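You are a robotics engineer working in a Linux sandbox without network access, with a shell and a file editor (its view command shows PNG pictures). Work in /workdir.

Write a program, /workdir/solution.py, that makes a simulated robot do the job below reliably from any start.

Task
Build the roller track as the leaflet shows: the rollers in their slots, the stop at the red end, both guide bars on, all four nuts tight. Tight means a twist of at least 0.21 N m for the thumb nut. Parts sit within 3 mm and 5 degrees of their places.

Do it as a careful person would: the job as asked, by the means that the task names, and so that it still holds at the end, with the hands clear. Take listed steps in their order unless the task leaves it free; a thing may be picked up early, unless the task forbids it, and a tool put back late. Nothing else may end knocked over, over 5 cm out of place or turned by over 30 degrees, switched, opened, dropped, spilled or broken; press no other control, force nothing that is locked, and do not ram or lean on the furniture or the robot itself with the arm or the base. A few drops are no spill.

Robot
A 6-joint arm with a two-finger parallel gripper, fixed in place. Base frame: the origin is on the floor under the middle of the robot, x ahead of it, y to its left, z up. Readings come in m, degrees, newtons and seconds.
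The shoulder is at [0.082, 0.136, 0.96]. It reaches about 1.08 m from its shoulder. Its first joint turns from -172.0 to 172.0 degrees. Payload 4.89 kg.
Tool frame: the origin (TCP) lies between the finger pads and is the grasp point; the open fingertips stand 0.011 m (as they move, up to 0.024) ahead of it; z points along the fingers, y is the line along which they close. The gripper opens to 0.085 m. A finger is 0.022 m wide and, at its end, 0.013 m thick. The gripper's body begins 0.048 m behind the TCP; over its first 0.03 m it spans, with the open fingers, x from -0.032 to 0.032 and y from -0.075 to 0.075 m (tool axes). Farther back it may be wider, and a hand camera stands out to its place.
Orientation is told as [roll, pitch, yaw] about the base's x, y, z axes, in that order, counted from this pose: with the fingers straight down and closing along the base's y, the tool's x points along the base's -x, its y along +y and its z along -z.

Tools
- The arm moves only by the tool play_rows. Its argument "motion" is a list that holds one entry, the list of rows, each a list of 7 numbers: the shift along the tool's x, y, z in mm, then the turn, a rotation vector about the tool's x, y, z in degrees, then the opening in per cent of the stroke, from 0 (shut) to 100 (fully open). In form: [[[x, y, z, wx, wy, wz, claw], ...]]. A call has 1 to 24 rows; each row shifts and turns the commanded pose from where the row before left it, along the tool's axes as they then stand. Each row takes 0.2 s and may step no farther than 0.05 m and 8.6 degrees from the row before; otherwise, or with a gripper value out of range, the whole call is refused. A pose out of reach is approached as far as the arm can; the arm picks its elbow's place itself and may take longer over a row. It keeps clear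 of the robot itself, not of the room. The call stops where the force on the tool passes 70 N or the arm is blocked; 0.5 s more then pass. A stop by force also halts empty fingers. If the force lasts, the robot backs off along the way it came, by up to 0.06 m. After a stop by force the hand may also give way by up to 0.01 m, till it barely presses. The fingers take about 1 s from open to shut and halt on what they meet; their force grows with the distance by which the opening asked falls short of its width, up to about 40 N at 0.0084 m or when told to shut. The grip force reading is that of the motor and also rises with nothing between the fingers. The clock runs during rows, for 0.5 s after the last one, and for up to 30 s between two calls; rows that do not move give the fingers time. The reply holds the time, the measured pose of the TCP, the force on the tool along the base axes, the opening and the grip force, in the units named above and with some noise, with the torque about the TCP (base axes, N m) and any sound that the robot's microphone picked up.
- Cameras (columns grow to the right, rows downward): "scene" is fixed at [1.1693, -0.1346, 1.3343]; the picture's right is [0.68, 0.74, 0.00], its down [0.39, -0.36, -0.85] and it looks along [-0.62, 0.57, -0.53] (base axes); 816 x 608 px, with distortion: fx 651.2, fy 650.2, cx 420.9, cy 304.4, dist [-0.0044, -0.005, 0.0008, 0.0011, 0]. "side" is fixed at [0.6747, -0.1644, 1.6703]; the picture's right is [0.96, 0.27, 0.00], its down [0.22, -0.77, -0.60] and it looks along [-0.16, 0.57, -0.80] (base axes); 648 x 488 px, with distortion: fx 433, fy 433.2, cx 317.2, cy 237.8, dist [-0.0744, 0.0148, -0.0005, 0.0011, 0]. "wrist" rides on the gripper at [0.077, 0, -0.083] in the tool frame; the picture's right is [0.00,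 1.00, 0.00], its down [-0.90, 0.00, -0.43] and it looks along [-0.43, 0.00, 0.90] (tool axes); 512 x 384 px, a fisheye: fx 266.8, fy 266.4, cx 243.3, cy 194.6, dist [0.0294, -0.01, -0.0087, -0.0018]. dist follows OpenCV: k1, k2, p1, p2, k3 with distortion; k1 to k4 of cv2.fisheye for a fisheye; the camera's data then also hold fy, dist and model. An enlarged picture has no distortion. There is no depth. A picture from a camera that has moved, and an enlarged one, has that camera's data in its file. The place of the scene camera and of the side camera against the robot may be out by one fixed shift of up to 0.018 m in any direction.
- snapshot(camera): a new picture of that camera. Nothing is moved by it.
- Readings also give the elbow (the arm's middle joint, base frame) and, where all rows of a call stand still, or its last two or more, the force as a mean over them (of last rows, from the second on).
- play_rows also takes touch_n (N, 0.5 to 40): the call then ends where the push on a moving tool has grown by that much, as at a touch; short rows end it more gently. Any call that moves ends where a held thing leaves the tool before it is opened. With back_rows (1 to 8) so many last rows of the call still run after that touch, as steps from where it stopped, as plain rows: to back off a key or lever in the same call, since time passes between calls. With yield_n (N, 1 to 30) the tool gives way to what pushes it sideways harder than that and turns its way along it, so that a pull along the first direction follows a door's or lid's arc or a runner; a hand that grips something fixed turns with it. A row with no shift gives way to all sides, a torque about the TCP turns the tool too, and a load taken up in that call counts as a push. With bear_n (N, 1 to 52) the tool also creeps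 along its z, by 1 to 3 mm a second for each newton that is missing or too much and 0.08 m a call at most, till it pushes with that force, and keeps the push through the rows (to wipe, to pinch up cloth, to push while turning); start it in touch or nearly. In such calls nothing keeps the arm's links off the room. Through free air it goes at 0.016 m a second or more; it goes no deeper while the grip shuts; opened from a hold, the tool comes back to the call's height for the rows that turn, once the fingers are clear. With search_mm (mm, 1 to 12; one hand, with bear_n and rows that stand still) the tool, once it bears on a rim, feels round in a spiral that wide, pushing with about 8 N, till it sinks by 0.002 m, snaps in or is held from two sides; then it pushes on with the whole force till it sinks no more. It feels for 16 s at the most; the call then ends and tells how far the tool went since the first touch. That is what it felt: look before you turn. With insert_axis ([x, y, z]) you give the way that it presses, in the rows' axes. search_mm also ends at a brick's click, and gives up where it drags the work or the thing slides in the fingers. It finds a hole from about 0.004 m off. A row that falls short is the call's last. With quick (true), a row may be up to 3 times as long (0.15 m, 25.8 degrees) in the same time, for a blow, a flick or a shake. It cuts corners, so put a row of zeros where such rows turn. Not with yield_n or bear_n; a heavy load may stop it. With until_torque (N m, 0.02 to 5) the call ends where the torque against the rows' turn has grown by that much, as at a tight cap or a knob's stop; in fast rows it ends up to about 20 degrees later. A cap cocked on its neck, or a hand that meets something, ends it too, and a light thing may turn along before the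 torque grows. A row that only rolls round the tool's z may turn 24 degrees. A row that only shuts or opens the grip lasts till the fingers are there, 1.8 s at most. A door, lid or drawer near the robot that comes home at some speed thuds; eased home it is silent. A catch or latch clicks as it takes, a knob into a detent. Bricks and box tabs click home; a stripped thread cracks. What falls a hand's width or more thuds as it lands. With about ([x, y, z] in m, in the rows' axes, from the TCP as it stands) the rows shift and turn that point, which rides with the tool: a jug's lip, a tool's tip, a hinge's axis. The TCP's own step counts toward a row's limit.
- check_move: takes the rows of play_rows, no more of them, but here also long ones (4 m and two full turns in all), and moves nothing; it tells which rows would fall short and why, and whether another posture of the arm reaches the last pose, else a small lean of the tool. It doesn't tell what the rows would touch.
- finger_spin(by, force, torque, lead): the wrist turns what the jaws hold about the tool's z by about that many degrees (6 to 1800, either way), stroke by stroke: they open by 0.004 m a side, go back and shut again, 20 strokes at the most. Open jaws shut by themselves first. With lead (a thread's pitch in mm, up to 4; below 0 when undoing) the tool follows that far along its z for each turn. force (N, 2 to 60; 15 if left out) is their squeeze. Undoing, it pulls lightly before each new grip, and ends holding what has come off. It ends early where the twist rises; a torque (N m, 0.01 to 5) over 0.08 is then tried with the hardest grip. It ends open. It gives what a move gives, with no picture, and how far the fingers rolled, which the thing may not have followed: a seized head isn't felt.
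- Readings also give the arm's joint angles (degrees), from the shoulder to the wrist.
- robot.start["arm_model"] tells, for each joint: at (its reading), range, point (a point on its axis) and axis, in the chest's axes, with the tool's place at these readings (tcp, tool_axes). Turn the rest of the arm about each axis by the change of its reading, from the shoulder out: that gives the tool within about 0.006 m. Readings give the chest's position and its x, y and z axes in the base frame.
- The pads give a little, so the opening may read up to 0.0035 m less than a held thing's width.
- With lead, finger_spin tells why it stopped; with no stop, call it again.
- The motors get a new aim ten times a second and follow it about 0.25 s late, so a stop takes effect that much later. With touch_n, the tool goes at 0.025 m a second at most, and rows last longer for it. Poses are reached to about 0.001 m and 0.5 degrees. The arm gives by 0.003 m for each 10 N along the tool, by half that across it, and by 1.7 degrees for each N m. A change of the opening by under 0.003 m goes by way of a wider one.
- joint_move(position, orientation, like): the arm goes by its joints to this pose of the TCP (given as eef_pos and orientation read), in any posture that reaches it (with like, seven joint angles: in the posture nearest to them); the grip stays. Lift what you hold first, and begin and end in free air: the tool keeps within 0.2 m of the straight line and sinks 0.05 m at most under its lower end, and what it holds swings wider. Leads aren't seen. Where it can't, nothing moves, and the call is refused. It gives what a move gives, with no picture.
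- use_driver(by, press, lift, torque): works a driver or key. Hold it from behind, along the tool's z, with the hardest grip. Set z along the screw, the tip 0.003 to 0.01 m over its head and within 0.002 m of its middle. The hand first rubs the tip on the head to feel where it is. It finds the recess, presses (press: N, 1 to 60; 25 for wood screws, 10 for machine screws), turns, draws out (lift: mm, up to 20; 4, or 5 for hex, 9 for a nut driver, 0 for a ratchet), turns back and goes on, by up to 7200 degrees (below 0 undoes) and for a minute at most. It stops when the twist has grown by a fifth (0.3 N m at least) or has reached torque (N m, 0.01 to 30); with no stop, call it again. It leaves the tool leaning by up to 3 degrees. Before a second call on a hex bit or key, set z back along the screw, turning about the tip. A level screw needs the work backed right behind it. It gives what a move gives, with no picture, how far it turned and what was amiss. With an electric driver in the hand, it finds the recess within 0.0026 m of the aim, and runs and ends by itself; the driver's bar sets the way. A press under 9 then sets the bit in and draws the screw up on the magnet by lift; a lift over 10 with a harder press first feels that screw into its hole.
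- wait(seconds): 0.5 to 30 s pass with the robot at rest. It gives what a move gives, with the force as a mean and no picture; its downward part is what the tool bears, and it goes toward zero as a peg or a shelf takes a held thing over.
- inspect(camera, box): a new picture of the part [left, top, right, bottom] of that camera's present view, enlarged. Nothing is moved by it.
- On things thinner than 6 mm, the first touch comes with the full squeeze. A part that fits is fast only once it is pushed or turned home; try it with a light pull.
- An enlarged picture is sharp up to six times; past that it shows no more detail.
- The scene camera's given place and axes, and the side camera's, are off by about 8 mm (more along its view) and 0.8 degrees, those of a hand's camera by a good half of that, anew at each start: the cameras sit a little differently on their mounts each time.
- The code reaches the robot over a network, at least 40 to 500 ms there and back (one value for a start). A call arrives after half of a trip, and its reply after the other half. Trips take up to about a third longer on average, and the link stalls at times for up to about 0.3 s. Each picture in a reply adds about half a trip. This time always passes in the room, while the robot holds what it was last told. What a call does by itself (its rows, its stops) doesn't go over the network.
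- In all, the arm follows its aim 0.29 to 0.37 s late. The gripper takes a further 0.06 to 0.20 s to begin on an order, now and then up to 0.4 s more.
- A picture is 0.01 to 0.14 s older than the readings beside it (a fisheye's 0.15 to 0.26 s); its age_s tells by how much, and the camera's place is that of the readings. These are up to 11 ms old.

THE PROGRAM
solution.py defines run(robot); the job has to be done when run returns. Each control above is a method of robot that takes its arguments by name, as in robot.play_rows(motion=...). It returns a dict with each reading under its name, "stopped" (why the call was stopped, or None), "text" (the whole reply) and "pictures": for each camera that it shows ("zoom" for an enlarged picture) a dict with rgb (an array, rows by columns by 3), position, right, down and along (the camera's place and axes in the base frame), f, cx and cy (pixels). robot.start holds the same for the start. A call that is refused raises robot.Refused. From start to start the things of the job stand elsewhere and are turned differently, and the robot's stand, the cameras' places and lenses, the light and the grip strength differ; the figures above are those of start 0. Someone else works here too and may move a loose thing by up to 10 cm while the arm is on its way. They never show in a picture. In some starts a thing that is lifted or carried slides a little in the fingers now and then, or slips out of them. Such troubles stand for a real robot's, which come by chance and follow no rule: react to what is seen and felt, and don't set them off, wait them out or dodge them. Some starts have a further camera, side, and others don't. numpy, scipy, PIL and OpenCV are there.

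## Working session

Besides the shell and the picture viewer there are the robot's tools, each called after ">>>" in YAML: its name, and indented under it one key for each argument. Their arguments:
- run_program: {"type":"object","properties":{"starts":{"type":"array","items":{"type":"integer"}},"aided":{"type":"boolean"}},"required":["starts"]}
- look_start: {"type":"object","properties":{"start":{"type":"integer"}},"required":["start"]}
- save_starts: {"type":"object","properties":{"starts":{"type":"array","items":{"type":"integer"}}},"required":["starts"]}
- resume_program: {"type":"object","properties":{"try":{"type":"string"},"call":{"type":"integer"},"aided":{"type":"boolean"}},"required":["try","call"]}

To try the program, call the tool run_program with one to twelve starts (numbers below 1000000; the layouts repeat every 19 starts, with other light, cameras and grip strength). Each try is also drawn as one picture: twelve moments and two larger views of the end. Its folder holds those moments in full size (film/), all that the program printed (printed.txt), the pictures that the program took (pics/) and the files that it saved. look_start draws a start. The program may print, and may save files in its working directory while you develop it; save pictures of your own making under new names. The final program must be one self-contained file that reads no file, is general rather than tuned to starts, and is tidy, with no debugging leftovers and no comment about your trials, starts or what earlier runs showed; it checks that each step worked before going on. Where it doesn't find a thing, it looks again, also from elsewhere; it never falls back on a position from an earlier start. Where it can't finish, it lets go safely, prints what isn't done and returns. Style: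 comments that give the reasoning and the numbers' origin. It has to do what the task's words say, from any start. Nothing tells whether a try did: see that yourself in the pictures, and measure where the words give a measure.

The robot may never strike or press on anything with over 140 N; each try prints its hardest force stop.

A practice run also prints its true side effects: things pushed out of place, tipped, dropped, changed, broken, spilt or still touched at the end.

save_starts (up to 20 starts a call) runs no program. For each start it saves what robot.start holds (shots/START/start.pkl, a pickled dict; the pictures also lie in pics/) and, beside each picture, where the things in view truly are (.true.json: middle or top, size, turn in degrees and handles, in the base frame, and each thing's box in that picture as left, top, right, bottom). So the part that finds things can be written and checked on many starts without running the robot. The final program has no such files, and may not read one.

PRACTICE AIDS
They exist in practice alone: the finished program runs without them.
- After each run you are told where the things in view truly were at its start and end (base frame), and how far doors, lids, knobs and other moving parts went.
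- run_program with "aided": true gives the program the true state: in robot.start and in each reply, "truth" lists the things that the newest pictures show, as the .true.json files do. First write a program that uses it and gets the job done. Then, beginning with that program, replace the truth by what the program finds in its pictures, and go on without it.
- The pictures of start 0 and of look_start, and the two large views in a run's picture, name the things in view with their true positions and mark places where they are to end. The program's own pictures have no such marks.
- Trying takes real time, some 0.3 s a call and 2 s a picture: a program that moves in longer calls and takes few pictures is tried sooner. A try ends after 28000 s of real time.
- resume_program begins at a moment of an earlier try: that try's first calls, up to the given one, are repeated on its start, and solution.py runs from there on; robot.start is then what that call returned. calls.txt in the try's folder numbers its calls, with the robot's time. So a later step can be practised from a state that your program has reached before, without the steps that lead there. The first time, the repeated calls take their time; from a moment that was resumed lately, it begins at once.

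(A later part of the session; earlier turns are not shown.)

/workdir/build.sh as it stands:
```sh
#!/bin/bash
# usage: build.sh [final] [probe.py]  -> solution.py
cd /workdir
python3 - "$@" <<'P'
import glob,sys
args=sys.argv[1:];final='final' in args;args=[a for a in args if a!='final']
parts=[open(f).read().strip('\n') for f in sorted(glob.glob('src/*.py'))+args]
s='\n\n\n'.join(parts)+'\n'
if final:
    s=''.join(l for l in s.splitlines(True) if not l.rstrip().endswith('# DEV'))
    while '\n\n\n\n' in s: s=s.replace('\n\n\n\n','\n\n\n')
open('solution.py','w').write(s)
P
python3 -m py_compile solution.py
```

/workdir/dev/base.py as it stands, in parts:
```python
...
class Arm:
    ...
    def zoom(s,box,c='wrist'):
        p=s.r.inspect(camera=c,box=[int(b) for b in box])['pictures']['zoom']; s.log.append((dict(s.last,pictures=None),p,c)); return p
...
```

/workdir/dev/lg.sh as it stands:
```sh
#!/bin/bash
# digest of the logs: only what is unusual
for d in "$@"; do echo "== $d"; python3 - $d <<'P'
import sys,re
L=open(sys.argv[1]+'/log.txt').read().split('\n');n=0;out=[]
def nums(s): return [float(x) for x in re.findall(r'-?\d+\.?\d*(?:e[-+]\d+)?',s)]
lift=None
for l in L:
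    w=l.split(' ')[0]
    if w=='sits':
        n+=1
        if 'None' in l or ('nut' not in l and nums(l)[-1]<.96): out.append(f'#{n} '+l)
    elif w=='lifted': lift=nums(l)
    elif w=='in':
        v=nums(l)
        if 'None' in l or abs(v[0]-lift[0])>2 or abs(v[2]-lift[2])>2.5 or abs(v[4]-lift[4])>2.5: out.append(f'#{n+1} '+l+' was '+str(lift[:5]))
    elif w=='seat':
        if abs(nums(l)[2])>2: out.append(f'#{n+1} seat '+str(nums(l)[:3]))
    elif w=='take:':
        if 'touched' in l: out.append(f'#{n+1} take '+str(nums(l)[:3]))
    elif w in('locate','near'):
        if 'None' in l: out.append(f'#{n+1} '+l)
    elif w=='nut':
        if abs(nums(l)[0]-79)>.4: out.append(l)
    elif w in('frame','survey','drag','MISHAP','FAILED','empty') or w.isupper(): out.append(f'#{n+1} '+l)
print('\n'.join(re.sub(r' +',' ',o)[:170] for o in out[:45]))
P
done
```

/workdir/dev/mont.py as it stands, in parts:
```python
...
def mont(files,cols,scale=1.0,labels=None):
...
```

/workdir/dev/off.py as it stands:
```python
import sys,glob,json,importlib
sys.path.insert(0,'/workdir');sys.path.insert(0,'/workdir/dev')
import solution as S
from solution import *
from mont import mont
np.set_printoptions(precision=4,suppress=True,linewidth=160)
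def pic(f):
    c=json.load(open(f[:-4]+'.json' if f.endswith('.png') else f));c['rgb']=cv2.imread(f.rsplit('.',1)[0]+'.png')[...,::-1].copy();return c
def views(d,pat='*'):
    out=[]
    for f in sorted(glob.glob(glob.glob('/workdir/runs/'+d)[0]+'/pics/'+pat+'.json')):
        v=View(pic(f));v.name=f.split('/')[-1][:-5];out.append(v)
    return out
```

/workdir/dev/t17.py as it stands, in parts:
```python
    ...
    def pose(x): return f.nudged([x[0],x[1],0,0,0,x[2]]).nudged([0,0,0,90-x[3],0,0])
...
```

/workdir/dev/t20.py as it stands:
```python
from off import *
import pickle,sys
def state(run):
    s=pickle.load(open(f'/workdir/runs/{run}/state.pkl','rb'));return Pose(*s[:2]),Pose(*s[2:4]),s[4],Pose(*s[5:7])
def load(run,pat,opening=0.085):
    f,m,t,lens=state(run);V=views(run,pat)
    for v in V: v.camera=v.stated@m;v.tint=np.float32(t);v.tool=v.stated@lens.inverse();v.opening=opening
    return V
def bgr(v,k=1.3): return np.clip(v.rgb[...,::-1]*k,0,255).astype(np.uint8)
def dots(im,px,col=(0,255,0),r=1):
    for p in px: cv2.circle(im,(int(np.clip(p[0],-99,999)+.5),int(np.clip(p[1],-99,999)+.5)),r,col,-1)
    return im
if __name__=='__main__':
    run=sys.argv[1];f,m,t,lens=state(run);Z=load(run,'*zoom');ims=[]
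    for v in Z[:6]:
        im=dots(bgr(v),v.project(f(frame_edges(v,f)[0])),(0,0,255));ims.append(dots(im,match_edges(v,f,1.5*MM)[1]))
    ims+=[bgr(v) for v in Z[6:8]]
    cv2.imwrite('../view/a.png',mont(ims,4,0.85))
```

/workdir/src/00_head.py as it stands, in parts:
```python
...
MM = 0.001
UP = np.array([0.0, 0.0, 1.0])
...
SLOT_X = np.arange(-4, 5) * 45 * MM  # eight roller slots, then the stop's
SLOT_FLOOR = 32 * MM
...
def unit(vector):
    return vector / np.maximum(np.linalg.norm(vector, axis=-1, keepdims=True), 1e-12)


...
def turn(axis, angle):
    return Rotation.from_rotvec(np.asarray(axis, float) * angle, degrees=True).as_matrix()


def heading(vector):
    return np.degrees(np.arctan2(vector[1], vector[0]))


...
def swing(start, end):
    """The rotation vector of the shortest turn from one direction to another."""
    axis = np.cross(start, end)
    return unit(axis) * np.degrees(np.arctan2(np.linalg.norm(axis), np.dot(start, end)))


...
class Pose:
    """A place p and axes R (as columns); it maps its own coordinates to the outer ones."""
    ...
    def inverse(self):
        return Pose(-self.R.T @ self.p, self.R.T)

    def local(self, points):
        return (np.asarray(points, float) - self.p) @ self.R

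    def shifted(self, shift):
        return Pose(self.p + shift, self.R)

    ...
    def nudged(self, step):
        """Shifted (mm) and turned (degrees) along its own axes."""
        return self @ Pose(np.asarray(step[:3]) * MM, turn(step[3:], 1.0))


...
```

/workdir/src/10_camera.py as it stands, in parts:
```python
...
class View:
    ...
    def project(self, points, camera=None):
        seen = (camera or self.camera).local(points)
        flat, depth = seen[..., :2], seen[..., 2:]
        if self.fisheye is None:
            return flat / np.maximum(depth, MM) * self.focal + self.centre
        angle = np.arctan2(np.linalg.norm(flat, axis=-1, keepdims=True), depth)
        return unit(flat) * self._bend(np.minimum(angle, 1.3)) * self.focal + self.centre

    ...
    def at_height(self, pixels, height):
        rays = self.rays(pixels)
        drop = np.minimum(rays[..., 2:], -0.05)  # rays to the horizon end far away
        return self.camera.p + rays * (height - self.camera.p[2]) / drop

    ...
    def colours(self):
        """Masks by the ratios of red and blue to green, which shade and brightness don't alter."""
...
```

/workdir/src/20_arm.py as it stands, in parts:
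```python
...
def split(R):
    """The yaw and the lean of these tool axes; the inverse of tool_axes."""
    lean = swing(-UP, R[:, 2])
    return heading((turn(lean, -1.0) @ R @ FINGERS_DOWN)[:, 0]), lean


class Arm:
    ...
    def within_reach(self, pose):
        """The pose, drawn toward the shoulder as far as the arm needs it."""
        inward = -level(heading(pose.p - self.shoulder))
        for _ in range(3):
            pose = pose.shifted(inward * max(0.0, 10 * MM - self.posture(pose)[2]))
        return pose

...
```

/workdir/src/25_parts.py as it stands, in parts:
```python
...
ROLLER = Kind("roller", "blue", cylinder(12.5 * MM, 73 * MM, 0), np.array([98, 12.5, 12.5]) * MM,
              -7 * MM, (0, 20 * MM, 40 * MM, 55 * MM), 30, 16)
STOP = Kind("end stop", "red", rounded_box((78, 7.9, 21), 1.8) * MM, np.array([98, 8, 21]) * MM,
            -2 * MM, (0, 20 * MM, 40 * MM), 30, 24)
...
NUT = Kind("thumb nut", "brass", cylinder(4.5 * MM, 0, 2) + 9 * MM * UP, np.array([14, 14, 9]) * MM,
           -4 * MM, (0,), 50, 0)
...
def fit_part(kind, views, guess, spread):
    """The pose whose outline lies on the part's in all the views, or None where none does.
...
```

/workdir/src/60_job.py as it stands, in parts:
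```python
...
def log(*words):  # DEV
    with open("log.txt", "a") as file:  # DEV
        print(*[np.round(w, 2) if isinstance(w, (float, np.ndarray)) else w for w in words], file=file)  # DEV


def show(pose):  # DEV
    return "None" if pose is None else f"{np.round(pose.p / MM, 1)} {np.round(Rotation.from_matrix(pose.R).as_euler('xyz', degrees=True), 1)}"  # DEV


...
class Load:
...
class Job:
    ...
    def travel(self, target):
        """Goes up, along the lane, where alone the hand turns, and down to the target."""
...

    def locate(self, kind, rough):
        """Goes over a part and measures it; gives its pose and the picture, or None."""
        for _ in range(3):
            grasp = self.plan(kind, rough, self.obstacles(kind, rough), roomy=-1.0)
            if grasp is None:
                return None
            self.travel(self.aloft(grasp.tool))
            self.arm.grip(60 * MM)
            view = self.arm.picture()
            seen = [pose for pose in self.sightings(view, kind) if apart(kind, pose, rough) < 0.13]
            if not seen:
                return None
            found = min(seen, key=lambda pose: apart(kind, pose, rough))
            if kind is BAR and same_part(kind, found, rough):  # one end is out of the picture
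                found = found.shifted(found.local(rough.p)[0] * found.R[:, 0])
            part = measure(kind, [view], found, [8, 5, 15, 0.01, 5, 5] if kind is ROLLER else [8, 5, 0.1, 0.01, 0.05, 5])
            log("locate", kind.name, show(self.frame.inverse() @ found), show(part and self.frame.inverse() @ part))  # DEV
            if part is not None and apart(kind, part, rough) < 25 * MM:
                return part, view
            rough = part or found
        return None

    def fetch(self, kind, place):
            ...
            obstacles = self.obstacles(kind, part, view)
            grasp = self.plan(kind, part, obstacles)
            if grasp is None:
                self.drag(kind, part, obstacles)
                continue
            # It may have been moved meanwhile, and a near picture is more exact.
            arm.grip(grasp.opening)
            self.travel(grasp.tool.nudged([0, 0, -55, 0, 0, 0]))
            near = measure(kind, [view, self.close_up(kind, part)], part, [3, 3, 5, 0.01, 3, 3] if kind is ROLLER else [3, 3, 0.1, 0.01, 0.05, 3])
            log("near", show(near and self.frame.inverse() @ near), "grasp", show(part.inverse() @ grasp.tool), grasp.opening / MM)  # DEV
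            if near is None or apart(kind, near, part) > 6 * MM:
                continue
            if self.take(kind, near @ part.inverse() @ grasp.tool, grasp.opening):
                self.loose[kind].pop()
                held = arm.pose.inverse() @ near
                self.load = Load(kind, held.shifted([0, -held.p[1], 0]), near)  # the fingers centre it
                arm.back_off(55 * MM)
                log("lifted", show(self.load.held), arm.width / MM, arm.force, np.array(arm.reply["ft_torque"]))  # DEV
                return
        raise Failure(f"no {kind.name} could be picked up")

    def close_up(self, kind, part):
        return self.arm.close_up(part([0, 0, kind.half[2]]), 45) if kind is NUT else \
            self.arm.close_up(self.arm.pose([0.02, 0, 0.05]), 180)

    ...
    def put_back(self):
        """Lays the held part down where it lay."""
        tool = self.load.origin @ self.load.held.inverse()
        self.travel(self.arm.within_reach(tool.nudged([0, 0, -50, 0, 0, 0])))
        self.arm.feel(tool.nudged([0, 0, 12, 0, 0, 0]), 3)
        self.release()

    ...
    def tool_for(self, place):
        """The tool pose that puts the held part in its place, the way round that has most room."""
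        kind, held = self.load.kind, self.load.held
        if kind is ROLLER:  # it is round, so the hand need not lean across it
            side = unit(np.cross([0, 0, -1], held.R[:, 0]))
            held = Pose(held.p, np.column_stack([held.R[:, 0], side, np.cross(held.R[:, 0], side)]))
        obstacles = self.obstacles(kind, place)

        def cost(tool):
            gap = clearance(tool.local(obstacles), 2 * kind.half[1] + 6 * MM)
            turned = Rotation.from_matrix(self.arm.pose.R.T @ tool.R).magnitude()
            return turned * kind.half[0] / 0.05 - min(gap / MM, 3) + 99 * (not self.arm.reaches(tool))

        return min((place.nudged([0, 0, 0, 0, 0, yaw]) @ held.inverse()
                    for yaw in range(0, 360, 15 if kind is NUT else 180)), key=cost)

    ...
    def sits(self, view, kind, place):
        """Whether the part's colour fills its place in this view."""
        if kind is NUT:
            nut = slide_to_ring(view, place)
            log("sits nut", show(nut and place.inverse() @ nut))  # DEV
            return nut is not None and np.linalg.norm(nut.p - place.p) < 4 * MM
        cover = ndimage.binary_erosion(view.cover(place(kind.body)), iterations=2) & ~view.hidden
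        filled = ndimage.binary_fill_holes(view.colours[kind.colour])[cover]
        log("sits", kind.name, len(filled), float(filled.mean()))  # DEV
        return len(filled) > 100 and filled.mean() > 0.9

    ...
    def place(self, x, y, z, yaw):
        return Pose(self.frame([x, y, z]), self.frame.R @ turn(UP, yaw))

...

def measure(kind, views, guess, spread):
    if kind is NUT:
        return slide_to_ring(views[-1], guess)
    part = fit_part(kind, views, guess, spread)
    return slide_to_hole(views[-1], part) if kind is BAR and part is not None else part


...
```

```bash
cd /workdir/dev && ls ../runs/019_start0/pics/*zoom.png | sed -n 31,36p; cat > t22.py <<'E'
from t20 import *
ims=[]
run='019_start0';f,m,t,lens=state(run)
Z=load(run,'*zoom',0.031)
for k in range(9+2,9+24,3):
    v=Z[k];i=(k-11)//3
    pl=Pose(f([SLOT_X[i],0,SLOT_FLOOR+4*MM]),f.R@turn(UP,90))
    p=fit_part(ROLLER,[v],pl,[3,3,6,.01,4,3]);print(v.name,show(p and pl.inverse()@p))
im=dots(bgr(v),v.project(pl(ROLLER.body)),(0,0,255),0);im[v.colours['blue']^ndimage.binary_erosion(v.colours['blue'])]=(0,255,0);ims.append(im)
run='019_start1';f,m,t,lens=state(run)
for n,z,yaw in(('275',21.7,180),('353',21.5,180)):
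    v=load(run,n+'_zoom',0.0158)[0]
    g=v.tool@Pose([0,0,z*MM],Rotation.from_euler('xyz',[180,0,yaw],degrees=True).as_matrix())
    p=fit_part(STOP,[v],g,[4,.5,3,.5,6,.5]);print(show(p and v.tool.inverse()@p))
    ims.append(dots(bgr(v),v.project((p or g)(STOP.body)),(0,255,0),0))
cv2.imwrite('../view/a.png',mont(ims,3,1))
E
python3 t22.py
```

```text
../runs/019_start0/pics/265_zoom.png
../runs/019_start0/pics/275_zoom.png
../runs/019_start0/pics/285_zoom.png
../runs/019_start0/pics/293_zoom.png
../runs/019_start0/pics/304_zoom.png
../runs/019_start0/pics/314_zoom.png
090_zoom [ 0.5 -0.1 -0.8] [ 0. -0. -0.]
119_zoom [ 0.9  0.4 -0.6] [0.  0.1 0. ]
145_zoom [ 1.2  0.2 -2. ] [ 0.  -0.9 -0. ]
175_zoom [ 1.1 -0.3 -0.3] [0.  0.4 0.1]
204_zoom [ 0.1 -0.3 -0.9] [-0.   0.2 -0. ]
230_zoom [ 0.7  0.1 -1.6] [ 0.  -0.7 -0. ]
258_zoom [ 1.   0.1 -2.5] [-0.  -1.2  0. ]
285_zoom [ 2.5 -0.4 -3. ] [-0.  -1.1  0.1]Traceback (most recent call last):
  File "/workdir/dev/t22.py", line 12, in <module>
    v=load(run,n+'_zoom',0.0158)[0]
      ~~~~~~~~~~~~~~~~~~~~~~~~~~^^^
IndexError: list index out of range
```

View /workdir/view/a.png

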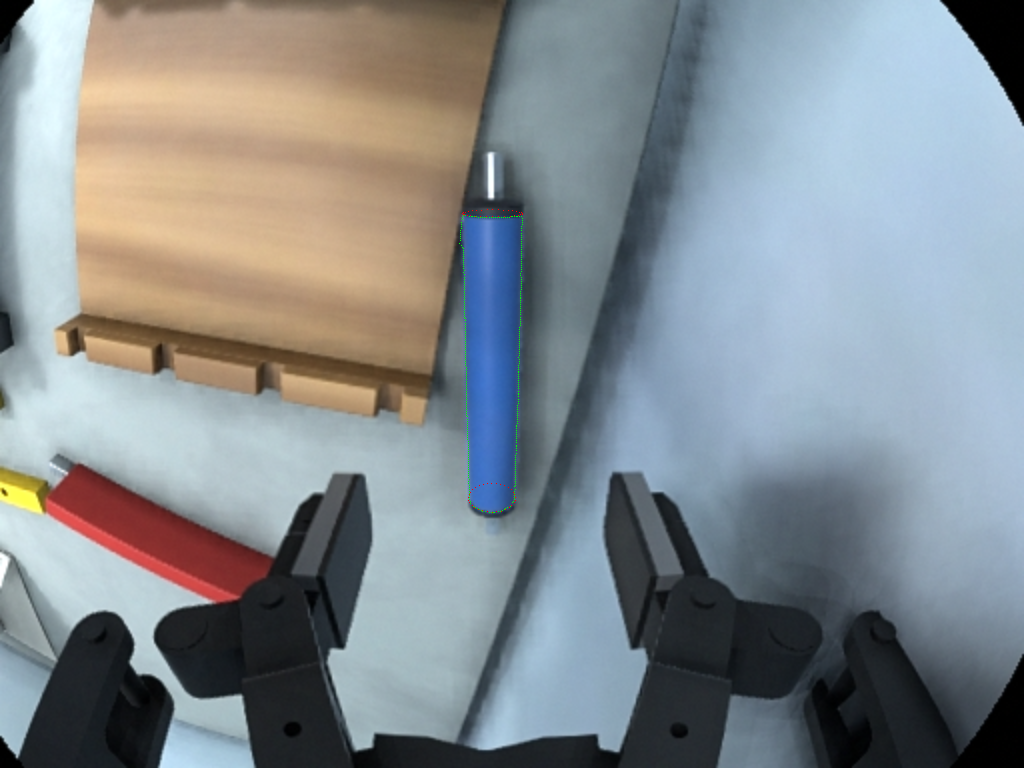

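```bash
cd /workdir/dev && ls ../runs/019_start1/pics/*zoom.png | sed -n 34,44p | xargs -n1 basename | tr '\n' ' '; python3 - <<'E'
import re,glob
z=[f.split('/')[-1][:3] for f in sorted(glob.glob('../runs/019_start1/pics/*zoom.png'))]
s=open('t22.py').read().replace("'275'",repr(z[34])).replace("'353'",repr(z[39]));open('t22.py','w').write(s)
E
python3 t22.py | tail -2
```

```text
311_zoom.png 318_zoom.png 328_zoom.png 339_zoom.png 350_zoom.png 384_zoom.png 401_zoom.png 411_zoom.png 422_zoom.png 432_zoom.png [ 0.2  0.1 21.3] [179.9   0.2 179.9]
[ 1.6 -0.1 21.6] [-180.    -0.2  180. ]
```

View /workdir/view/a.png

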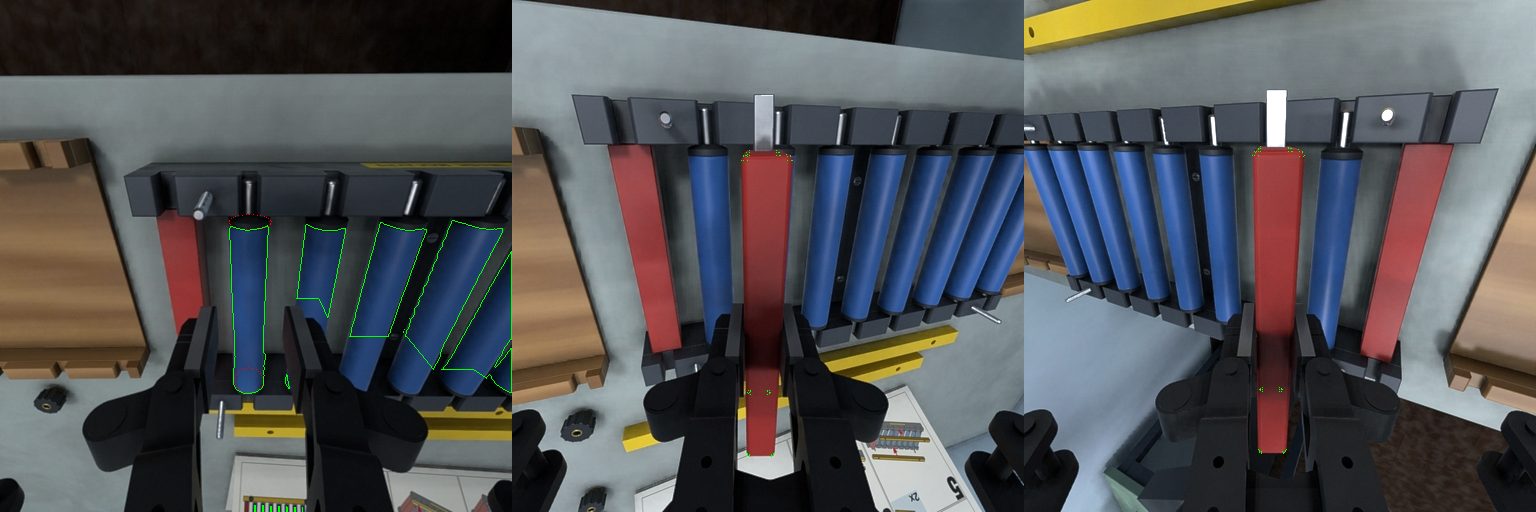

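```bash
cd /workdir
python3 - <<'E'
p='src/60_job.py';s=open(p).read()
def rep(a,b,n=1):
    global s
    assert s.count(a)>=1,a
    s=s.replace(a,b)
rep('''            part = measure(kind, [view], found, [8, 5, 15, 0.01, 5, 5] if kind is ROLLER else [8, 5, 0.1, 0.01, 0.05, 5])
''','''            part = self.measure_loose(kind, [view], found, 1.0)
''')
rep('''            near = measure(kind, [view, self.close_up(kind, part)], part, [3, 3, 5, 0.01, 3, 3] if kind is ROLLER else [3, 3, 0.1, 0.01, 0.05, 3])
''','''            near = self.measure_loose(kind, [view, self.close_up(kind, part)], part, 0.5)
''')
rep('''    def locate(self, kind, rough):
''','''    def measure_loose(self, kind, views, guess, doubt):
        """The pose of a loose part, or None. Only rollers rest on other things than the bench."""
        spread = [8, 5, 12, 0.02, 5, 5] if kind is ROLLER else [8, 5, 0.2, 0.02, 0.1, 5]
        part = measure(kind, views, guess, doubt * np.array(spread))
        height = self.frame.p[2] + kind.half[2]
        if part is None or part.p[2] >= height:
            return part
        # A picture tells distance only by size: what seems sunk in the bench lies on it.
        return Pose(views[-1].at_height(views[-1].project(part.p), height), turn(UP, heading(part.R[:, 0])))

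    def locate(self, kind, rough):
''')
rep('''                held = arm.pose.inverse() @ near
                self.load = Load(kind, held.shifted([0, -held.p[1], 0]), near)  # the fingers centre it
''','''                self.load = Load(kind, squared(kind, arm.pose.inverse() @ near), near)
''')
rep('''        if kind is ROLLER:  # it is round, so the hand need not lean across it
            side = unit(np.cross([0, 0, -1], held.R[:, 0]))
            held = Pose(held.p, np.column_stack([held.R[:, 0], side, np.cross(held.R[:, 0], side)]))
''','')
rep('''def measure(kind''','''def squared(kind, held):
    """A part's pose in the tool's axes once the flat pads have centred and straightened it."""
    side = np.array([0.0, np.sign(held.R[1, 1]), 0.0])
    R = held.R if kind is NUT else turn(swing(held.R[:, 1], side), 1.0) @ held.R
    return Pose(held.p * [1, 0, 1], R)


def measure(kind''')
rep('''        tool = self.load.origin @ self.load.held.inverse()
        self.travel(self.arm.within_reach(tool.nudged([0, 0, -50, 0, 0, 0])))
''','''        tool = self.arm.within_reach(self.load.origin @ self.load.held.inverse())
        self.travel(self.arm.within_reach(tool.nudged([0, 0, -50, 0, 0, 0])))
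''')
rep('''        cover = ndimage.binary_erosion(view.cover(place(kind.body)), iterations=2) & ~view.hidden
''','''        if kind is ROLLER:  # an end that rests on a rail tilts it by 4 degrees and lifts it by 6 mm
            roller = fit_part(kind, [view], place, [3, 3, 6, 0.01, 4, 3])
            log("sits roller", show(roller and place.inverse() @ roller))  # DEV
            return roller is not None and np.all(np.abs(place.local(roller.p)) < [5 * MM, 3 * MM, 5 * MM]) \\
                and np.linalg.norm(swing(roller.R[:, 0], place.R[:, 0])) < 2.5
        cover = ndimage.binary_erosion(view.cover(place(kind.body)), iterations=2) & ~view.hidden
''')
rep("filled.mean() > 0.9","filled.mean() > 0.85")
open(p,'w').write(s)
E
python3 - <<'E'
p='/workdir/dev/lg.sh';s=open(p).read()
s=s.replace("""if 'None' in l or ('nut' not in l and nums(l)[-1]<.96): out.append(f'#{n} '+l)""","""v=nums(l)
        if 'None' in l or ('roller' in l and (abs(v[2])>3.2 or abs(v[4])>1.6 or abs(v[0])>3)) or ('nut' not in l and 'roller' not in l and v[-1]<.93): out.append(f'#{n} '+l)""")
open(p,'w').write(s)
E
./build.sh
```

```text
(no output)
```

>>> run_program:
  starts: [1,3,5,6,7,8,9,10]
  aided: true

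```text
start 1: the program ran to its end; ended at 2449 s after 720 calls; force stops 0; side effects: none; picture: runs/020_start1/film.png
truly, at the start (base frame, m): track roller middle [0.179, 0.706, 0.756], turned -81.0 degrees; track roller middle [0.289, 0.677, 0.766], turned -42.0 degrees; track roller middle [0.33, 0.64, 0.766], turned -42.0 degrees; track roller middle [0.372, 0.602, 0.766], turned -42.0 degrees; track roller middle [0.711, 0.271, 0.766], turned -46.0 degrees; track roller middle [0.75, 0.231, 0.766], turned -46.0 degrees; track roller middle [0.79, 0.191, 0.766], turned -46.0 degrees; track roller middle [0.926, 0.143, 0.752], turned 123.0 degrees; end stop middle [0.475, 0.886, 0.761], turned 64.0 degrees; guide bar middle [0.706, 0.561, 0.748], turned -44.0 degrees; guide bar middle [0.643, 0.566, 0.748], turned -45.0 degrees; thumb nut middle [0.844, 0.369, 0.749], turned 45.0 degrees; thumb nut middle [0.878, 0.311, 0.749], turned -122.0 degrees; thumb nut middle [1.003, 0.482, 0.749], turned -88.0 degrees; thumb nut middle [0.955, 0.451, 0.749], turned 131.0 degrees; roller holder middle [0.31, 0.659, 0.755], turned -42.0 degrees
truly, at the end (base frame, m): track roller middle [0.622, 0.346, 0.776], turned -45.0 degrees; track roller middle [0.462, 0.505, 0.776], turned -45.0 degrees; track roller middle [0.43, 0.537, 0.776], turned -45.0 degrees; track roller middle [0.399, 0.568, 0.776], turned -45.0 degrees; track roller middle [0.494, 0.473, 0.776], turned -45.0 degrees; track roller middle [0.526, 0.442, 0.776], turned -45.0 degrees; track roller middle [0.558, 0.41, 0.776], turned -45.0 degrees; track roller middle [0.59, 0.378, 0.776], turned 135.0 degrees; end stop middle [0.654, 0.314, 0.793], turned 135.0 degrees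; guide bar middle [0.462, 0.378, 0.793], turned -45.0 degrees; guide bar middle [0.59, 0.507, 0.793], turned -45.0 degrees; thumb nut middle [0.703, 0.395, 0.81], turned 22.0 degrees; thumb nut middle [0.574, 0.266, 0.81], turned 170.0 degrees; thumb nut middle [0.351, 0.489, 0.81], turned -111.0 degrees; thumb nut middle [0.48, 0.618, 0.81], turned 109.0 degrees; roller holder middle [0.31, 0.659, 0.755], turned -42.0 degrees

start 3: the program ran to its end; ended at 2051 s after 677 calls; force stops 0; side effects: none; picture: runs/020_start3/film.png
truly, at the start (base frame, m): track roller middle [0.18, 0.873, 0.752], turned -34.0 degrees; track roller middle [0.197, 0.75, 0.766], turned -45.0 degrees; track roller middle [0.237, 0.711, 0.766], turned -45.0 degrees; track roller middle [0.276, 0.671, 0.766], turned -45.0 degrees; track roller middle [0.693, 0.255, 0.766], turned -37.0 degrees; track roller middle [0.738, 0.222, 0.766], turned -37.0 degrees; track roller middle [0.783, 0.188, 0.766], turned -37.0 degrees; track roller middle [0.827, 0.154, 0.766], turned -37.0 degrees; end stop middle [0.417, 0.849, 0.761], turned 29.0 degrees; guide bar middle [0.655, 0.644, 0.748], turned -41.0 degrees; guide bar middle [0.61, 0.56, 0.748], turned -45.0 degrees; thumb nut middle [0.778, 0.385, 0.749], turned -137.0 degrees; thumb nut middle [0.861, 0.328, 0.749], turned -127.0 degrees; thumb nut middle [0.705, 0.377, 0.749], turned -58.0 degrees; thumb nut middle [0.834, 0.447, 0.749], turned -6.0 degrees; roller holder middle [0.76, 0.205, 0.755], turned -37.0 degrees
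truly, at the end (base frame, m): track roller middle [0.588, 0.382, 0.776], turned -45.0 degrees; track roller middle [0.428, 0.541, 0.776], turned -45.0 degrees; track roller middle [0.395, 0.572, 0.776], turned -45.0 degrees; track roller middle [0.364, 0.604, 0.776], turned -45.0 degrees; track roller middle [0.459, 0.508, 0.776], turned -45.0 degrees; track roller middle [0.491, 0.476, 0.776], turned -45.0 degrees; track roller middle [0.524, 0.445, 0.776], turned -45.0 degrees; track roller middle [0.555, 0.413, 0.776], turned -45.0 degrees; end stop middle [0.619, 0.35, 0.793], turned -45.0 degrees; guide bar middle [0.428, 0.412, 0.793], turned -45.0 degrees; guide bar middle [0.556, 0.541, 0.793], turned -45.0 degrees; thumb nut middle [0.538, 0.302, 0.81], turned 109.0 degrees; thumb nut middle [0.316, 0.524, 0.81], turned -161.0 degrees; thumb nut middle [0.667, 0.43, 0.81], turned -93.0 degrees; thumb nut middle [0.444, 0.653, 0.81], turned -40.0 degrees; leaflet middle [0.847, 0.678, 0.873], turned -52.0 degrees

start 5: the program ran to its end; ended at 2133 s after 695 calls; force stops 1, the hardest at 70 N; side effects: none; picture: runs/020_start5/film.png
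truly, at the start (base frame, m): track roller middle [0.039, 0.694, 0.752], turned 126.0 degrees; track roller middle [0.09, 0.596, 0.766], turned -45.0 degrees; track roller middle [0.129, 0.557, 0.766], turned -45.0 degrees; track roller middle [0.169, 0.517, 0.766], turned -45.0 degrees; track roller middle [0.573, 0.134, 0.766], turned -53.0 degrees; track roller middle [0.607, 0.089, 0.766], turned -53.0 degrees; track roller middle [0.641, 0.045, 0.766], turned -53.0 degrees; track roller middle [0.674, 0.0, 0.766], turned -53.0 degrees; end stop middle [0.273, 0.806, 0.761], turned 167.0 degrees; guide bar middle [0.449, 0.553, 0.748], turned -44.0 degrees; guide bar middle [0.421, 0.462, 0.748], turned -45.0 degrees; thumb nut middle [0.708, 0.3, 0.749], turned -27.0 degrees; thumb nut middle [0.728, 0.183, 0.749], turned -90.0 degrees; thumb nut middle [0.632, 0.37, 0.749], turned -68.0 degrees; thumb nut middle [0.777, 0.248, 0.749], turned -88.0 degrees; roller holder middle [0.109, 0.576, 0.755], turned -45.0 degrees
truly, at the end (base frame, m): track roller middle [0.445, 0.241, 0.776], turned 135.0 degrees; track roller middle [0.285, 0.399, 0.776], turned -45.0 degrees; track roller middle [0.254, 0.432, 0.776], turned -45.0 degrees; track roller middle [0.222, 0.462, 0.776], turned -45.0 degrees; track roller middle [0.317, 0.367, 0.776], turned -45.0 degrees; track roller middle [0.349, 0.336, 0.776], turned -45.0 degrees; track roller middle [0.381, 0.303, 0.776], turned -45.0 degrees; track roller middle [0.413, 0.272, 0.776], turned -45.0 degrees; end stop middle [0.477, 0.208, 0.793], turned 135.0 degrees; guide bar middle [0.285, 0.272, 0.793], turned -45.0 degrees; guide bar middle [0.415, 0.4, 0.793], turned -45.0 degrees; thumb nut middle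 [0.303, 0.512, 0.81], turned -63.0 degrees; thumb nut middle [0.397, 0.16, 0.81], turned 164.0 degrees; thumb nut middle [0.526, 0.289, 0.81], turned -117.0 degrees; thumb nut middle [0.174, 0.383, 0.81], turned -120.0 degrees; leaflet middle [0.56, 0.662, 0.873], turned -50.0 degrees

start 6: the program ran to its end; ended at 2033 s after 846 calls; force stops 0; side effects: none; picture: runs/020_start6/film.png
truly, at the start (base frame, m): track roller middle [0.059, 0.68, 0.766], turned -33.0 degrees; track roller middle [0.106, 0.649, 0.766], turned -33.0 degrees; track roller middle [0.153, 0.618, 0.766], turned -33.0 degrees; track roller middle [0.258, 0.552, 0.752], turned -46.0 degrees; track roller middle [0.547, 0.191, 0.766], turned -41.0 degrees; track roller middle [0.589, 0.154, 0.766], turned -41.0 degrees; track roller middle [0.631, 0.117, 0.766], turned -41.0 degrees; track roller middle [0.759, 0.063, 0.752], turned 125.0 degrees; end stop middle [0.291, 0.75, 0.761], turned 36.0 degrees; guide bar middle [0.567, 0.492, 0.748], turned -42.0 degrees; guide bar middle [0.498, 0.455, 0.748], turned -48.0 degrees; thumb nut middle [0.664, 0.274, 0.749], turned -139.0 degrees; thumb nut middle [0.75, 0.229, 0.749], turned -130.0 degrees; thumb nut middle [0.795, 0.278, 0.749], turned -94.0 degrees; thumb nut middle [0.744, 0.326, 0.749], turned -151.0 degrees; roller holder middle [0.129, 0.633, 0.755], turned -33.0 degrees
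truly, at the end (base frame, m): track roller middle [0.481, 0.276, 0.776], turned -45.0 degrees; track roller middle [0.321, 0.434, 0.776], turned -45.0 degrees; track roller middle [0.29, 0.467, 0.776], turned -45.0 degrees; track roller middle [0.259, 0.498, 0.776], turned -45.0 degrees; track roller middle [0.354, 0.403, 0.776], turned -45.0 degrees; track roller middle [0.386, 0.371, 0.776], turned -45.0 degrees; track roller middle [0.416, 0.338, 0.776], turned -45.0 degrees; track roller middle [0.449, 0.307, 0.776], turned 135.0 degrees; end stop middle [0.513, 0.244, 0.793], turned -45.0 degrees; guide bar middle [0.322, 0.308, 0.793], turned -45.0 degrees; guide bar middle [0.449, 0.436, 0.793], turned -45.0 degrees; thumb nut middle [0.561, 0.324, 0.81], turned -179.0 degrees; thumb nut middle [0.432, 0.196, 0.81], turned 129.0 degrees; thumb nut middle [0.21, 0.418, 0.81], turned -127.0 degrees; thumb nut middle [0.338, 0.547, 0.81], turned 173.0 degrees; leaflet middle [0.642, 0.623, 0.873], turned -43.0 degrees
roller: stopped in row 8: the held thing left the tool; the commanded pose is now the measured one
roller: stopped in row 6: the held thing left the tool; the commanded pose is now the measured one
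guide bar: the part does not go into its place
guide bar: stopped in row 7: the held thing left the tool; the commanded pose is now the measured one

start 7: the program ran to its end; ended at 2013 s after 781 calls; force stops 0; side effects: none; picture: runs/020_start7/film.png
truly, at the start (base frame, m): track roller middle [0.081, 0.815, 0.766], turned -45.0 degrees; track roller middle [0.121, 0.776, 0.766], turned -45.0 degrees; track roller middle [0.16, 0.736, 0.766], turned -45.0 degrees; track roller middle [0.2, 0.697, 0.766], turned -45.0 degrees; track roller middle [0.54, 0.286, 0.766], turned -43.0 degrees; track roller middle [0.581, 0.247, 0.766], turned -43.0 degrees; track roller middle [0.622, 0.209, 0.766], turned -43.0 degrees; track roller middle [0.663, 0.171, 0.766], turned -43.0 degrees; end stop middle [0.291, 0.943, 0.761], turned -59.0 degrees; guide bar middle [0.538, 0.574, 0.748], turned -44.0 degrees; guide bar middle [0.442, 0.566, 0.748], turned -49.0 degrees; thumb nut middle [0.614, 0.405, 0.749], turned -136.0 degrees; thumb nut middle [0.727, 0.365, 0.749], turned 14.0 degrees; thumb nut middle [0.758, 0.556, 0.749], turned -149.0 degrees; thumb nut middle [0.797, 0.304, 0.749], turned -1.0 degrees; roller holder middle [0.602, 0.228, 0.755], turned -43.0 degrees
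truly, at the end (base frame, m): track roller middle [0.445, 0.382, 0.776], turned -45.0 degrees; track roller middle [0.287, 0.541, 0.776], turned -45.0 degrees; track roller middle [0.254, 0.573, 0.776], turned -45.0 degrees; track roller middle [0.224, 0.605, 0.776], turned -45.0 degrees; track roller middle [0.319, 0.509, 0.776], turned -45.0 degrees; track roller middle [0.35, 0.477, 0.776], turned -45.0 degrees; track roller middle [0.382, 0.445, 0.776], turned -45.0 degrees; track roller middle [0.414, 0.413, 0.776], turned -45.0 degrees; end stop middle [0.477, 0.35, 0.793], turned -45.0 degrees; guide bar middle [0.285, 0.413, 0.793], turned -45.0 degrees; guide bar middle [0.416, 0.542, 0.793], turned -45.0 degrees; thumb nut middle [0.526, 0.43, 0.81], turned -174.0 degrees; thumb nut middle [0.397, 0.302, 0.81], turned 23.0 degrees; thumb nut middle [0.303, 0.653, 0.81], turned 169.0 degrees; thumb nut middle [0.174, 0.524, 0.81], turned -38.0 degrees; leaflet middle [0.598, 0.785, 0.873], turned -35.0 degrees
thumb nut: the part does not go into its place
thumb nut: the part does not go into its place

start 8: the program ran to its end; ended at 2088 s after 619 calls; force stops 1, the hardest at 70 N; side effects: none; picture: runs/020_start8/film.png
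truly, at the start (base frame, m): track roller middle [0.088, 0.68, 0.766], turned -48.0 degrees; track roller middle [0.126, 0.638, 0.766], turned -48.0 degrees; track roller middle [0.163, 0.597, 0.766], turned -48.0 degrees; track roller middle [0.301, 0.484, 0.757], turned 5.0 degrees; track roller middle [0.538, 0.183, 0.766], turned -46.0 degrees; track roller middle [0.577, 0.143, 0.766], turned -46.0 degrees; track roller middle [0.616, 0.103, 0.766], turned -46.0 degrees; track roller middle [0.713, 0.055, 0.752], turned -57.0 degrees; end stop middle [0.393, 0.775, 0.761], turned -47.0 degrees; guide bar middle [0.521, 0.552, 0.748], turned -50.0 degrees; guide bar middle [0.461, 0.517, 0.748], turned -47.0 degrees; thumb nut middle [0.698, 0.26, 0.749], turned 135.0 degrees; thumb nut middle [0.759, 0.358, 0.749], turned 126.0 degrees; thumb nut middle [0.651, 0.335, 0.749], turned -112.0 degrees; thumb nut middle [0.84, 0.236, 0.749], turned 42.0 degrees; roller holder middle [0.597, 0.123, 0.755], turned -46.0 degrees
truly, at the end (base frame, m): track roller middle [0.48, 0.275, 0.776], turned -45.0 degrees; track roller middle [0.322, 0.435, 0.776], turned -45.0 degrees; track roller middle [0.289, 0.467, 0.776], turned -45.0 degrees; track roller middle [0.257, 0.499, 0.776], turned -45.0 degrees; track roller middle [0.353, 0.403, 0.776], turned -45.0 degrees; track roller middle [0.385, 0.371, 0.776], turned -45.0 degrees; track roller middle [0.416, 0.339, 0.776], turned -45.0 degrees; track roller middle [0.449, 0.307, 0.776], turned -45.0 degrees; end stop middle [0.512, 0.244, 0.793], turned -45.0 degrees; guide bar middle [0.321, 0.307, 0.793], turned -45.0 degrees; guide bar middle [0.449, 0.436, 0.793], turned -45.0 degrees; thumb nut middle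 [0.432, 0.196, 0.81], turned 23.0 degrees; thumb nut middle [0.338, 0.547, 0.81], turned 86.0 degrees; thumb nut middle [0.561, 0.324, 0.81], turned 177.0 degrees; thumb nut middle [0.21, 0.418, 0.81], turned 9.0 degrees; roller holder middle [0.597, 0.123, 0.755], turned -46.0 degrees

start 9: the program ran to its end; ended at 1934 s after 696 calls; force stops 0; side effects: none; picture: runs/020_start9/film.png
truly, at the start (base frame, m): track roller middle [0.219, 0.758, 0.766], turned -40.0 degrees; track roller middle [0.262, 0.722, 0.766], turned -40.0 degrees; track roller middle [0.305, 0.686, 0.766], turned -40.0 degrees; track roller middle [0.348, 0.65, 0.766], turned -40.0 degrees; track roller middle [0.702, 0.274, 0.766], turned -52.0 degrees; track roller middle [0.736, 0.229, 0.766], turned -52.0 degrees; track roller middle [0.77, 0.185, 0.766], turned -52.0 degrees; track roller middle [0.805, 0.141, 0.766], turned -52.0 degrees; end stop middle [0.446, 0.87, 0.761], turned 16.0 degrees; guide bar middle [0.651, 0.644, 0.748], turned -50.0 degrees; guide bar middle [0.629, 0.566, 0.748], turned -47.0 degrees; thumb nut middle [0.842, 0.425, 0.749], turned -112.0 degrees; thumb nut middle [0.897, 0.267, 0.749], turned -56.0 degrees; thumb nut middle [0.791, 0.397, 0.749], turned -42.0 degrees; thumb nut middle [0.931, 0.447, 0.749], turned -36.0 degrees; roller holder middle [0.283, 0.704, 0.755], turned -40.0 degrees
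truly, at the end (base frame, m): track roller middle [0.622, 0.347, 0.776], turned -45.0 degrees; track roller middle [0.463, 0.505, 0.776], turned -45.0 degrees; track roller middle [0.432, 0.537, 0.776], turned -45.0 degrees; track roller middle [0.4, 0.569, 0.776], turned -45.0 degrees; track roller middle [0.494, 0.473, 0.776], turned -45.0 degrees; track roller middle [0.526, 0.441, 0.776], turned -45.0 degrees; track roller middle [0.558, 0.409, 0.776], turned -45.0 degrees; track roller middle [0.591, 0.378, 0.776], turned -45.0 degrees; end stop middle [0.653, 0.314, 0.793], turned -45.0 degrees; guide bar middle [0.462, 0.377, 0.793], turned -45.0 degrees; guide bar middle [0.591, 0.506, 0.793], turned -45.0 degrees; thumb nut middle [0.574, 0.266, 0.81], turned 132.0 degrees; thumb nut middle [0.331, 0.472, 0.749], turned -58.0 degrees; thumb nut middle [0.703, 0.395, 0.81], turned -106.0 degrees; thumb nut middle [0.48, 0.618, 0.81], turned -68.0 degrees; roller holder middle [0.283, 0.704, 0.755], turned -40.0 degrees
guide bar: stopped in row 6: the held thing left the tool; the commanded pose is now the measured one
Not finished: no loose thumb nut was found

start 10: the program ran to its end; ended at 1784 s after 621 calls; force stops 0; side effects: none; picture: runs/020_start10/film.png
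truly, at the start (base frame, m): track roller middle [0.115, 0.644, 0.766], turned -50.0 degrees; track roller middle [0.151, 0.601, 0.766], turned -50.0 degrees; track roller middle [0.187, 0.557, 0.766], turned -50.0 degrees; track roller middle [0.222, 0.514, 0.766], turned -50.0 degrees; track roller middle [0.604, 0.123, 0.766], turned -40.0 degrees; track roller middle [0.647, 0.086, 0.766], turned -40.0 degrees; track roller middle [0.69, 0.05, 0.766], turned -40.0 degrees; track roller middle [0.734, -0.049, 0.752], turned -31.0 degrees; end stop middle [0.274, 0.785, 0.761], turned 131.0 degrees; guide bar middle [0.61, 0.444, 0.748], turned -42.0 degrees; guide bar middle [0.487, 0.471, 0.748], turned -47.0 degrees; thumb nut middle [0.711, 0.249, 0.749], turned -108.0 degrees; thumb nut middle [0.788, 0.181, 0.749], turned 109.0 degrees; thumb nut middle [0.786, 0.401, 0.749], turned 9.0 degrees; thumb nut middle [0.857, 0.137, 0.749], turned 176.0 degrees; roller holder middle [0.668, 0.068, 0.755], turned -40.0 degrees
truly, at the end (base frame, m): track roller middle [0.516, 0.24, 0.776], turned -45.0 degrees; track roller middle [0.357, 0.399, 0.776], turned -45.0 degrees; track roller middle [0.325, 0.431, 0.776], turned -45.0 degrees; track roller middle [0.293, 0.463, 0.776], turned -45.0 degrees; track roller middle [0.389, 0.368, 0.776], turned -45.0 degrees; track roller middle [0.42, 0.336, 0.776], turned -45.0 degrees; track roller middle [0.451, 0.304, 0.776], turned -45.0 degrees; track roller middle [0.484, 0.271, 0.776], turned -45.0 degrees; end stop middle [0.548, 0.209, 0.793], turned 135.0 degrees; guide bar middle [0.356, 0.273, 0.793], turned -45.0 degrees; guide bar middle [0.484, 0.401, 0.793], turned -45.0 degrees; thumb nut middle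 [0.596, 0.289, 0.81], turned -142.0 degrees; thumb nut middle [0.468, 0.16, 0.81], turned 0.0 degrees; thumb nut middle [0.374, 0.512, 0.81], turned -27.0 degrees; thumb nut middle [0.245, 0.383, 0.81], turned 138.0 degrees; leaflet middle [0.664, 0.659, 0.873], turned -41.0 degrees
```

```bash
cd /workdir && cp solution.py dev/sol_020.py && dev/lg.sh runs/020_* | grep -v "frame \[" | cut -c1-140; grep -h "^frame" runs/020_*/log.txt | awk '{printf "%s ", $NF}'
```

```text
== runs/020_start1
#1 survey [8, 1, 2, 4] end -0.54 [ 37.1 363.8 133.5] [64. 0. 8.7]
#13 empty 0.2
#14 seat [-0.19, 0.59, 6.3]
#14 seat [-0.69, -0.61, 7.1]
#15 seat [0.14, 0.08, 5.6]
== runs/020_start10
#1 survey [8, 1, 2, 4] end -0.54 [-51.8 372.3 133.5] [64. 0. 3.6]
#11 drag [ 0.7 22.99 0. ] [ 0.22 24.06 -0.42] [-2.5 -1.3 8.6] time_s: 523.4
== runs/020_start3
#1 survey [8, 1, 2, 4] end -0.54 [106. 363.2 133.5] [64. 0. -7.2]
#2 seat [-0.78, -0.23, 2.59]
#4 in hand [ 0.7 -0. 13.1] [-180. -0. -179.9] 24.3 was [0.7, 0.0, 15.7, -180.0, 0.4]
#7 in hand [-0. -0.1 12.8] [-180. -0.6 179.9] 24.4 was [-0.2, -0.0, 16.1, -180.0, -0.1]
#8 take [-0.94, 0.55, -2.9]
#8 sits roller [ 3.6 -0.1 -2.5] [-0. -1. 0.2]
#9 seat [-0.29, 0.34, 8.56]
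#9 in hand [ 0.8 -0.1 25.5] [-180. -4.7 179.7] 15.9 was [0.7, -0.0, 20.8, -180.0, -4.7]
#9 seat [-0.53, -0.08, 3.95]
#10 seat [0.98, 0.47, 30.13]
#11 drag [2.0e-02 2.3e+01 0.0e+00] [ 0.5 21.64 0.28] [-0.4 -2.7 8.1] time_s: 691.2
#12 empty 0.0
#14 seat [-0.03, -0.14, 6.3]
#14 seat [-0.1, 0.63, 6.4]
#14 seat [-0.17, 1.34, 6.9]
== runs/020_start5
#1 survey [9, 1, 2, 4] end -0.54 [-80.3 347.6 133.5] [64. 0. -4.3]
#8 seat [0.01, 0.52, 2.82]
#11 drag [-0.11 23. 0. ] [-0.96 23.21 -0.29] [-1.4 -1.9 8.9] time_s: 581.9
#12 empty 0.0
== runs/020_start6
#1 survey [8, 1, 2, 4] end -0.55 [ 7.1 325.9 133.5] [64. -0. 1.5]
#3 sits roller [-0.2 -0.2 -3.1] [-0. -1.8 0.1]
#4 sits roller [ 1.3 -0.2 -3.1] [-0. -1.7 0.3]
#5 sits roller [ 0.9 -0.7 -3.2] [-0. -1.8 0. ]
#6 MISHAP stopped in row 8: the held thing left the tool; the commanded pose is now the measured one [222.9 -8.6 154.4] [-179.6 1.4 -87.7] 0
#6 survey [3, 1, 2, 4] end -0.54 [ 6.5 326.2 133.5] [64. 0. 1.8]
#6 seat [-1.36, -0.41, 14.32]
#7 sits roller [-0.1 -1.2 -3.5] [-0. -2.1 0.1]
#8 MISHAP stopped in row 6: the held thing left the tool; the commanded pose is now the measured one [-448.6 -12.7 96.3] [179.9 -0.2 -78.4] 
#8 survey [1, 1, 2, 4] end -0.54 [ 6.8 325.6 133.5] [64. 0. 1.6]
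#8 sits roller [ 1.3 -0.1 -3.3] [ 0. -1.8 -0. ]
#11 locate guide bar [ 20.2 137.6 8. ] [ 0. 0. -3.1] None
#11 locate guide bar [ 20.2 137.8 8. ] [ 0. 0. -3.] None
#11 drag [ 0.93 17.98 0. ] [ 1.86 18.02 -0.08] [-2.4 -1.9 9.5] time_s: 651.2
#11 seat [0.13, -0.0, 26.5]
#11 seat [0.08, 0.84, 26.77]
#11 in hand [-67.6 0.1 20.7] [180. -1.8 179.8] 20.4 was [-66.9, -0.0, 18.0, 180.0, 0.3]
#11 seat [-0.87, 0.13, 28.99]
#11 in hand [-67.5 0.1 21.1] [180. -0.7 179.7] 20.4 was [-66.9, -0.0, 18.0, 180.0, 0.3]
#11 seat [1.15, 0.32, 27.65]
#11 MISHAP the part does not go into its place [-69.6 93. 133.1] [-179.9 -0.2 179.8] 20.4 737.7
#11 survey [0, 0, 1, 4] end -0.54 [ 7.3 328.1 133.5] [64. 0. 1.9]
#11 MISHAP stopped in row 7: the held thing left the tool; the commanded pose is now the measured one [-59.3 58.3 150.4] [ 1.797e+02 -1.000e
#11 survey [0, 0, 1, 4] end -0.54 [ 7.2 328.2 133.5] [64. 0. 2.]
#12 near None grasp [ 0. 0. 18.4] [180. 0. 135.] 40.0
#14 seat [0.43, 0.17, 6.0]
== runs/020_start7
#1 survey [8, 1, 2, 4] end -0.54 [-37.2 363. 133.5] [64. 0. 9.9]
#11 drag [ 2.09 27.92 0. ] [ 1.150e+00 2.648e+01 -1.000e-02] [-2.1 -2.1 8.4] time_s: 528.6
#13 seat [0.82, 0.17, 4.3]
#13 seat [0.74, 0.51, 6.2]
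#13 seat [-0.31, 0.37, 5.6]
#13 seat [-0.04, -0.06, 6.6]
#13 MISHAP the part does not go into its place [156.6 -91.1 111.2] [-1.797e+02 1.000e-01 -1.646e+02] 28.1 946.8
#13 survey [0, 0, 0, 3] end -0.54 [-36.9 363.7 133.5] [64. -0. 9.9]
#14 near None grasp [ 0. 0. 18.4] [180. 0. -90.] 40.0
#14 seat [0.5, -0.33, 7.6]
#14 seat [-0.28, 0.02, 6.6]
#14 seat [0.15, 0.23, 6.7]
#14 seat [-0.21, -0.83, 7.1]
#14 MISHAP the part does not go into its place [-149.5 80.7 111.4] [179.9 -44.8 135.1] 28.1 1367.9
#14 survey [0, 0, 0, 2] end -0.54 [-36.8 363.7 133.5] [64. 0. 9.7]
#14 seat [0.52, 0.23, 3.2]
#15 seat [-0.58, 0.1, 6.4]
#15 seat [-0.23, -0.26, 6.3]
== runs/020_start8
#1 survey [8, 1, 2, 4] end -0.54 [ 40.6 386.9 133.5] [64. 0. -4.2]
#7 sits roller [ 0.8 -0.6 -3.2] [-0. -1.9 0.2]
#8 sits roller [-0.2 -0.6 -2.6] [-0. -1.7 0.2]
#13 seat [-0.52, 0.07, 6.6]
== runs/020_start9
#1 survey [8, 1, 2, 4] end -0.54 [ 14. 389.6 133.5] [64. 0. -3.3]
#11 MISHAP stopped in row 6: the held thing left the tool; the commanded pose is now the measured one [-83.4 163.1 81.1] [180. 0.3 177.8] 0.
#11 survey [0, 0, 1, 4] end -0.55 [ 13.5 390.2 133.5] [64. 0. -3.]
#11 near None grasp [-67.5 0. 18.4] [180. 0. 180.] 32.0
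#13 seat [-0.37, 0.27, 2.6]
#15 in hand [-3.4 -0.1 18.4] [ 1.798e+02 -1.000e-01 -1.347e+02] 26.8 was [-0.1, -0.0, 18.4, 179.8, -0.1]
#15 seat [-0.48, -0.67, 2.8]
#16 survey [0, 0, 0, 0] end -0.54 [ 13.5 390.3 133.5] [64. 0. -3.]
#16 survey [0, 0, 0, 0] end -0.54 [ 13.4 390.6 133.5] [64. 0. -3.2]
#16 survey [0, 0, 0, 0] end -0.55 [ 13.4 390.7 133.5] [64. 0. -3.3]
#16 FAILED no loose thumb nut was found
0.66 0.63 0.59 0.56 0.52 0.69 0.71 0.64 
```

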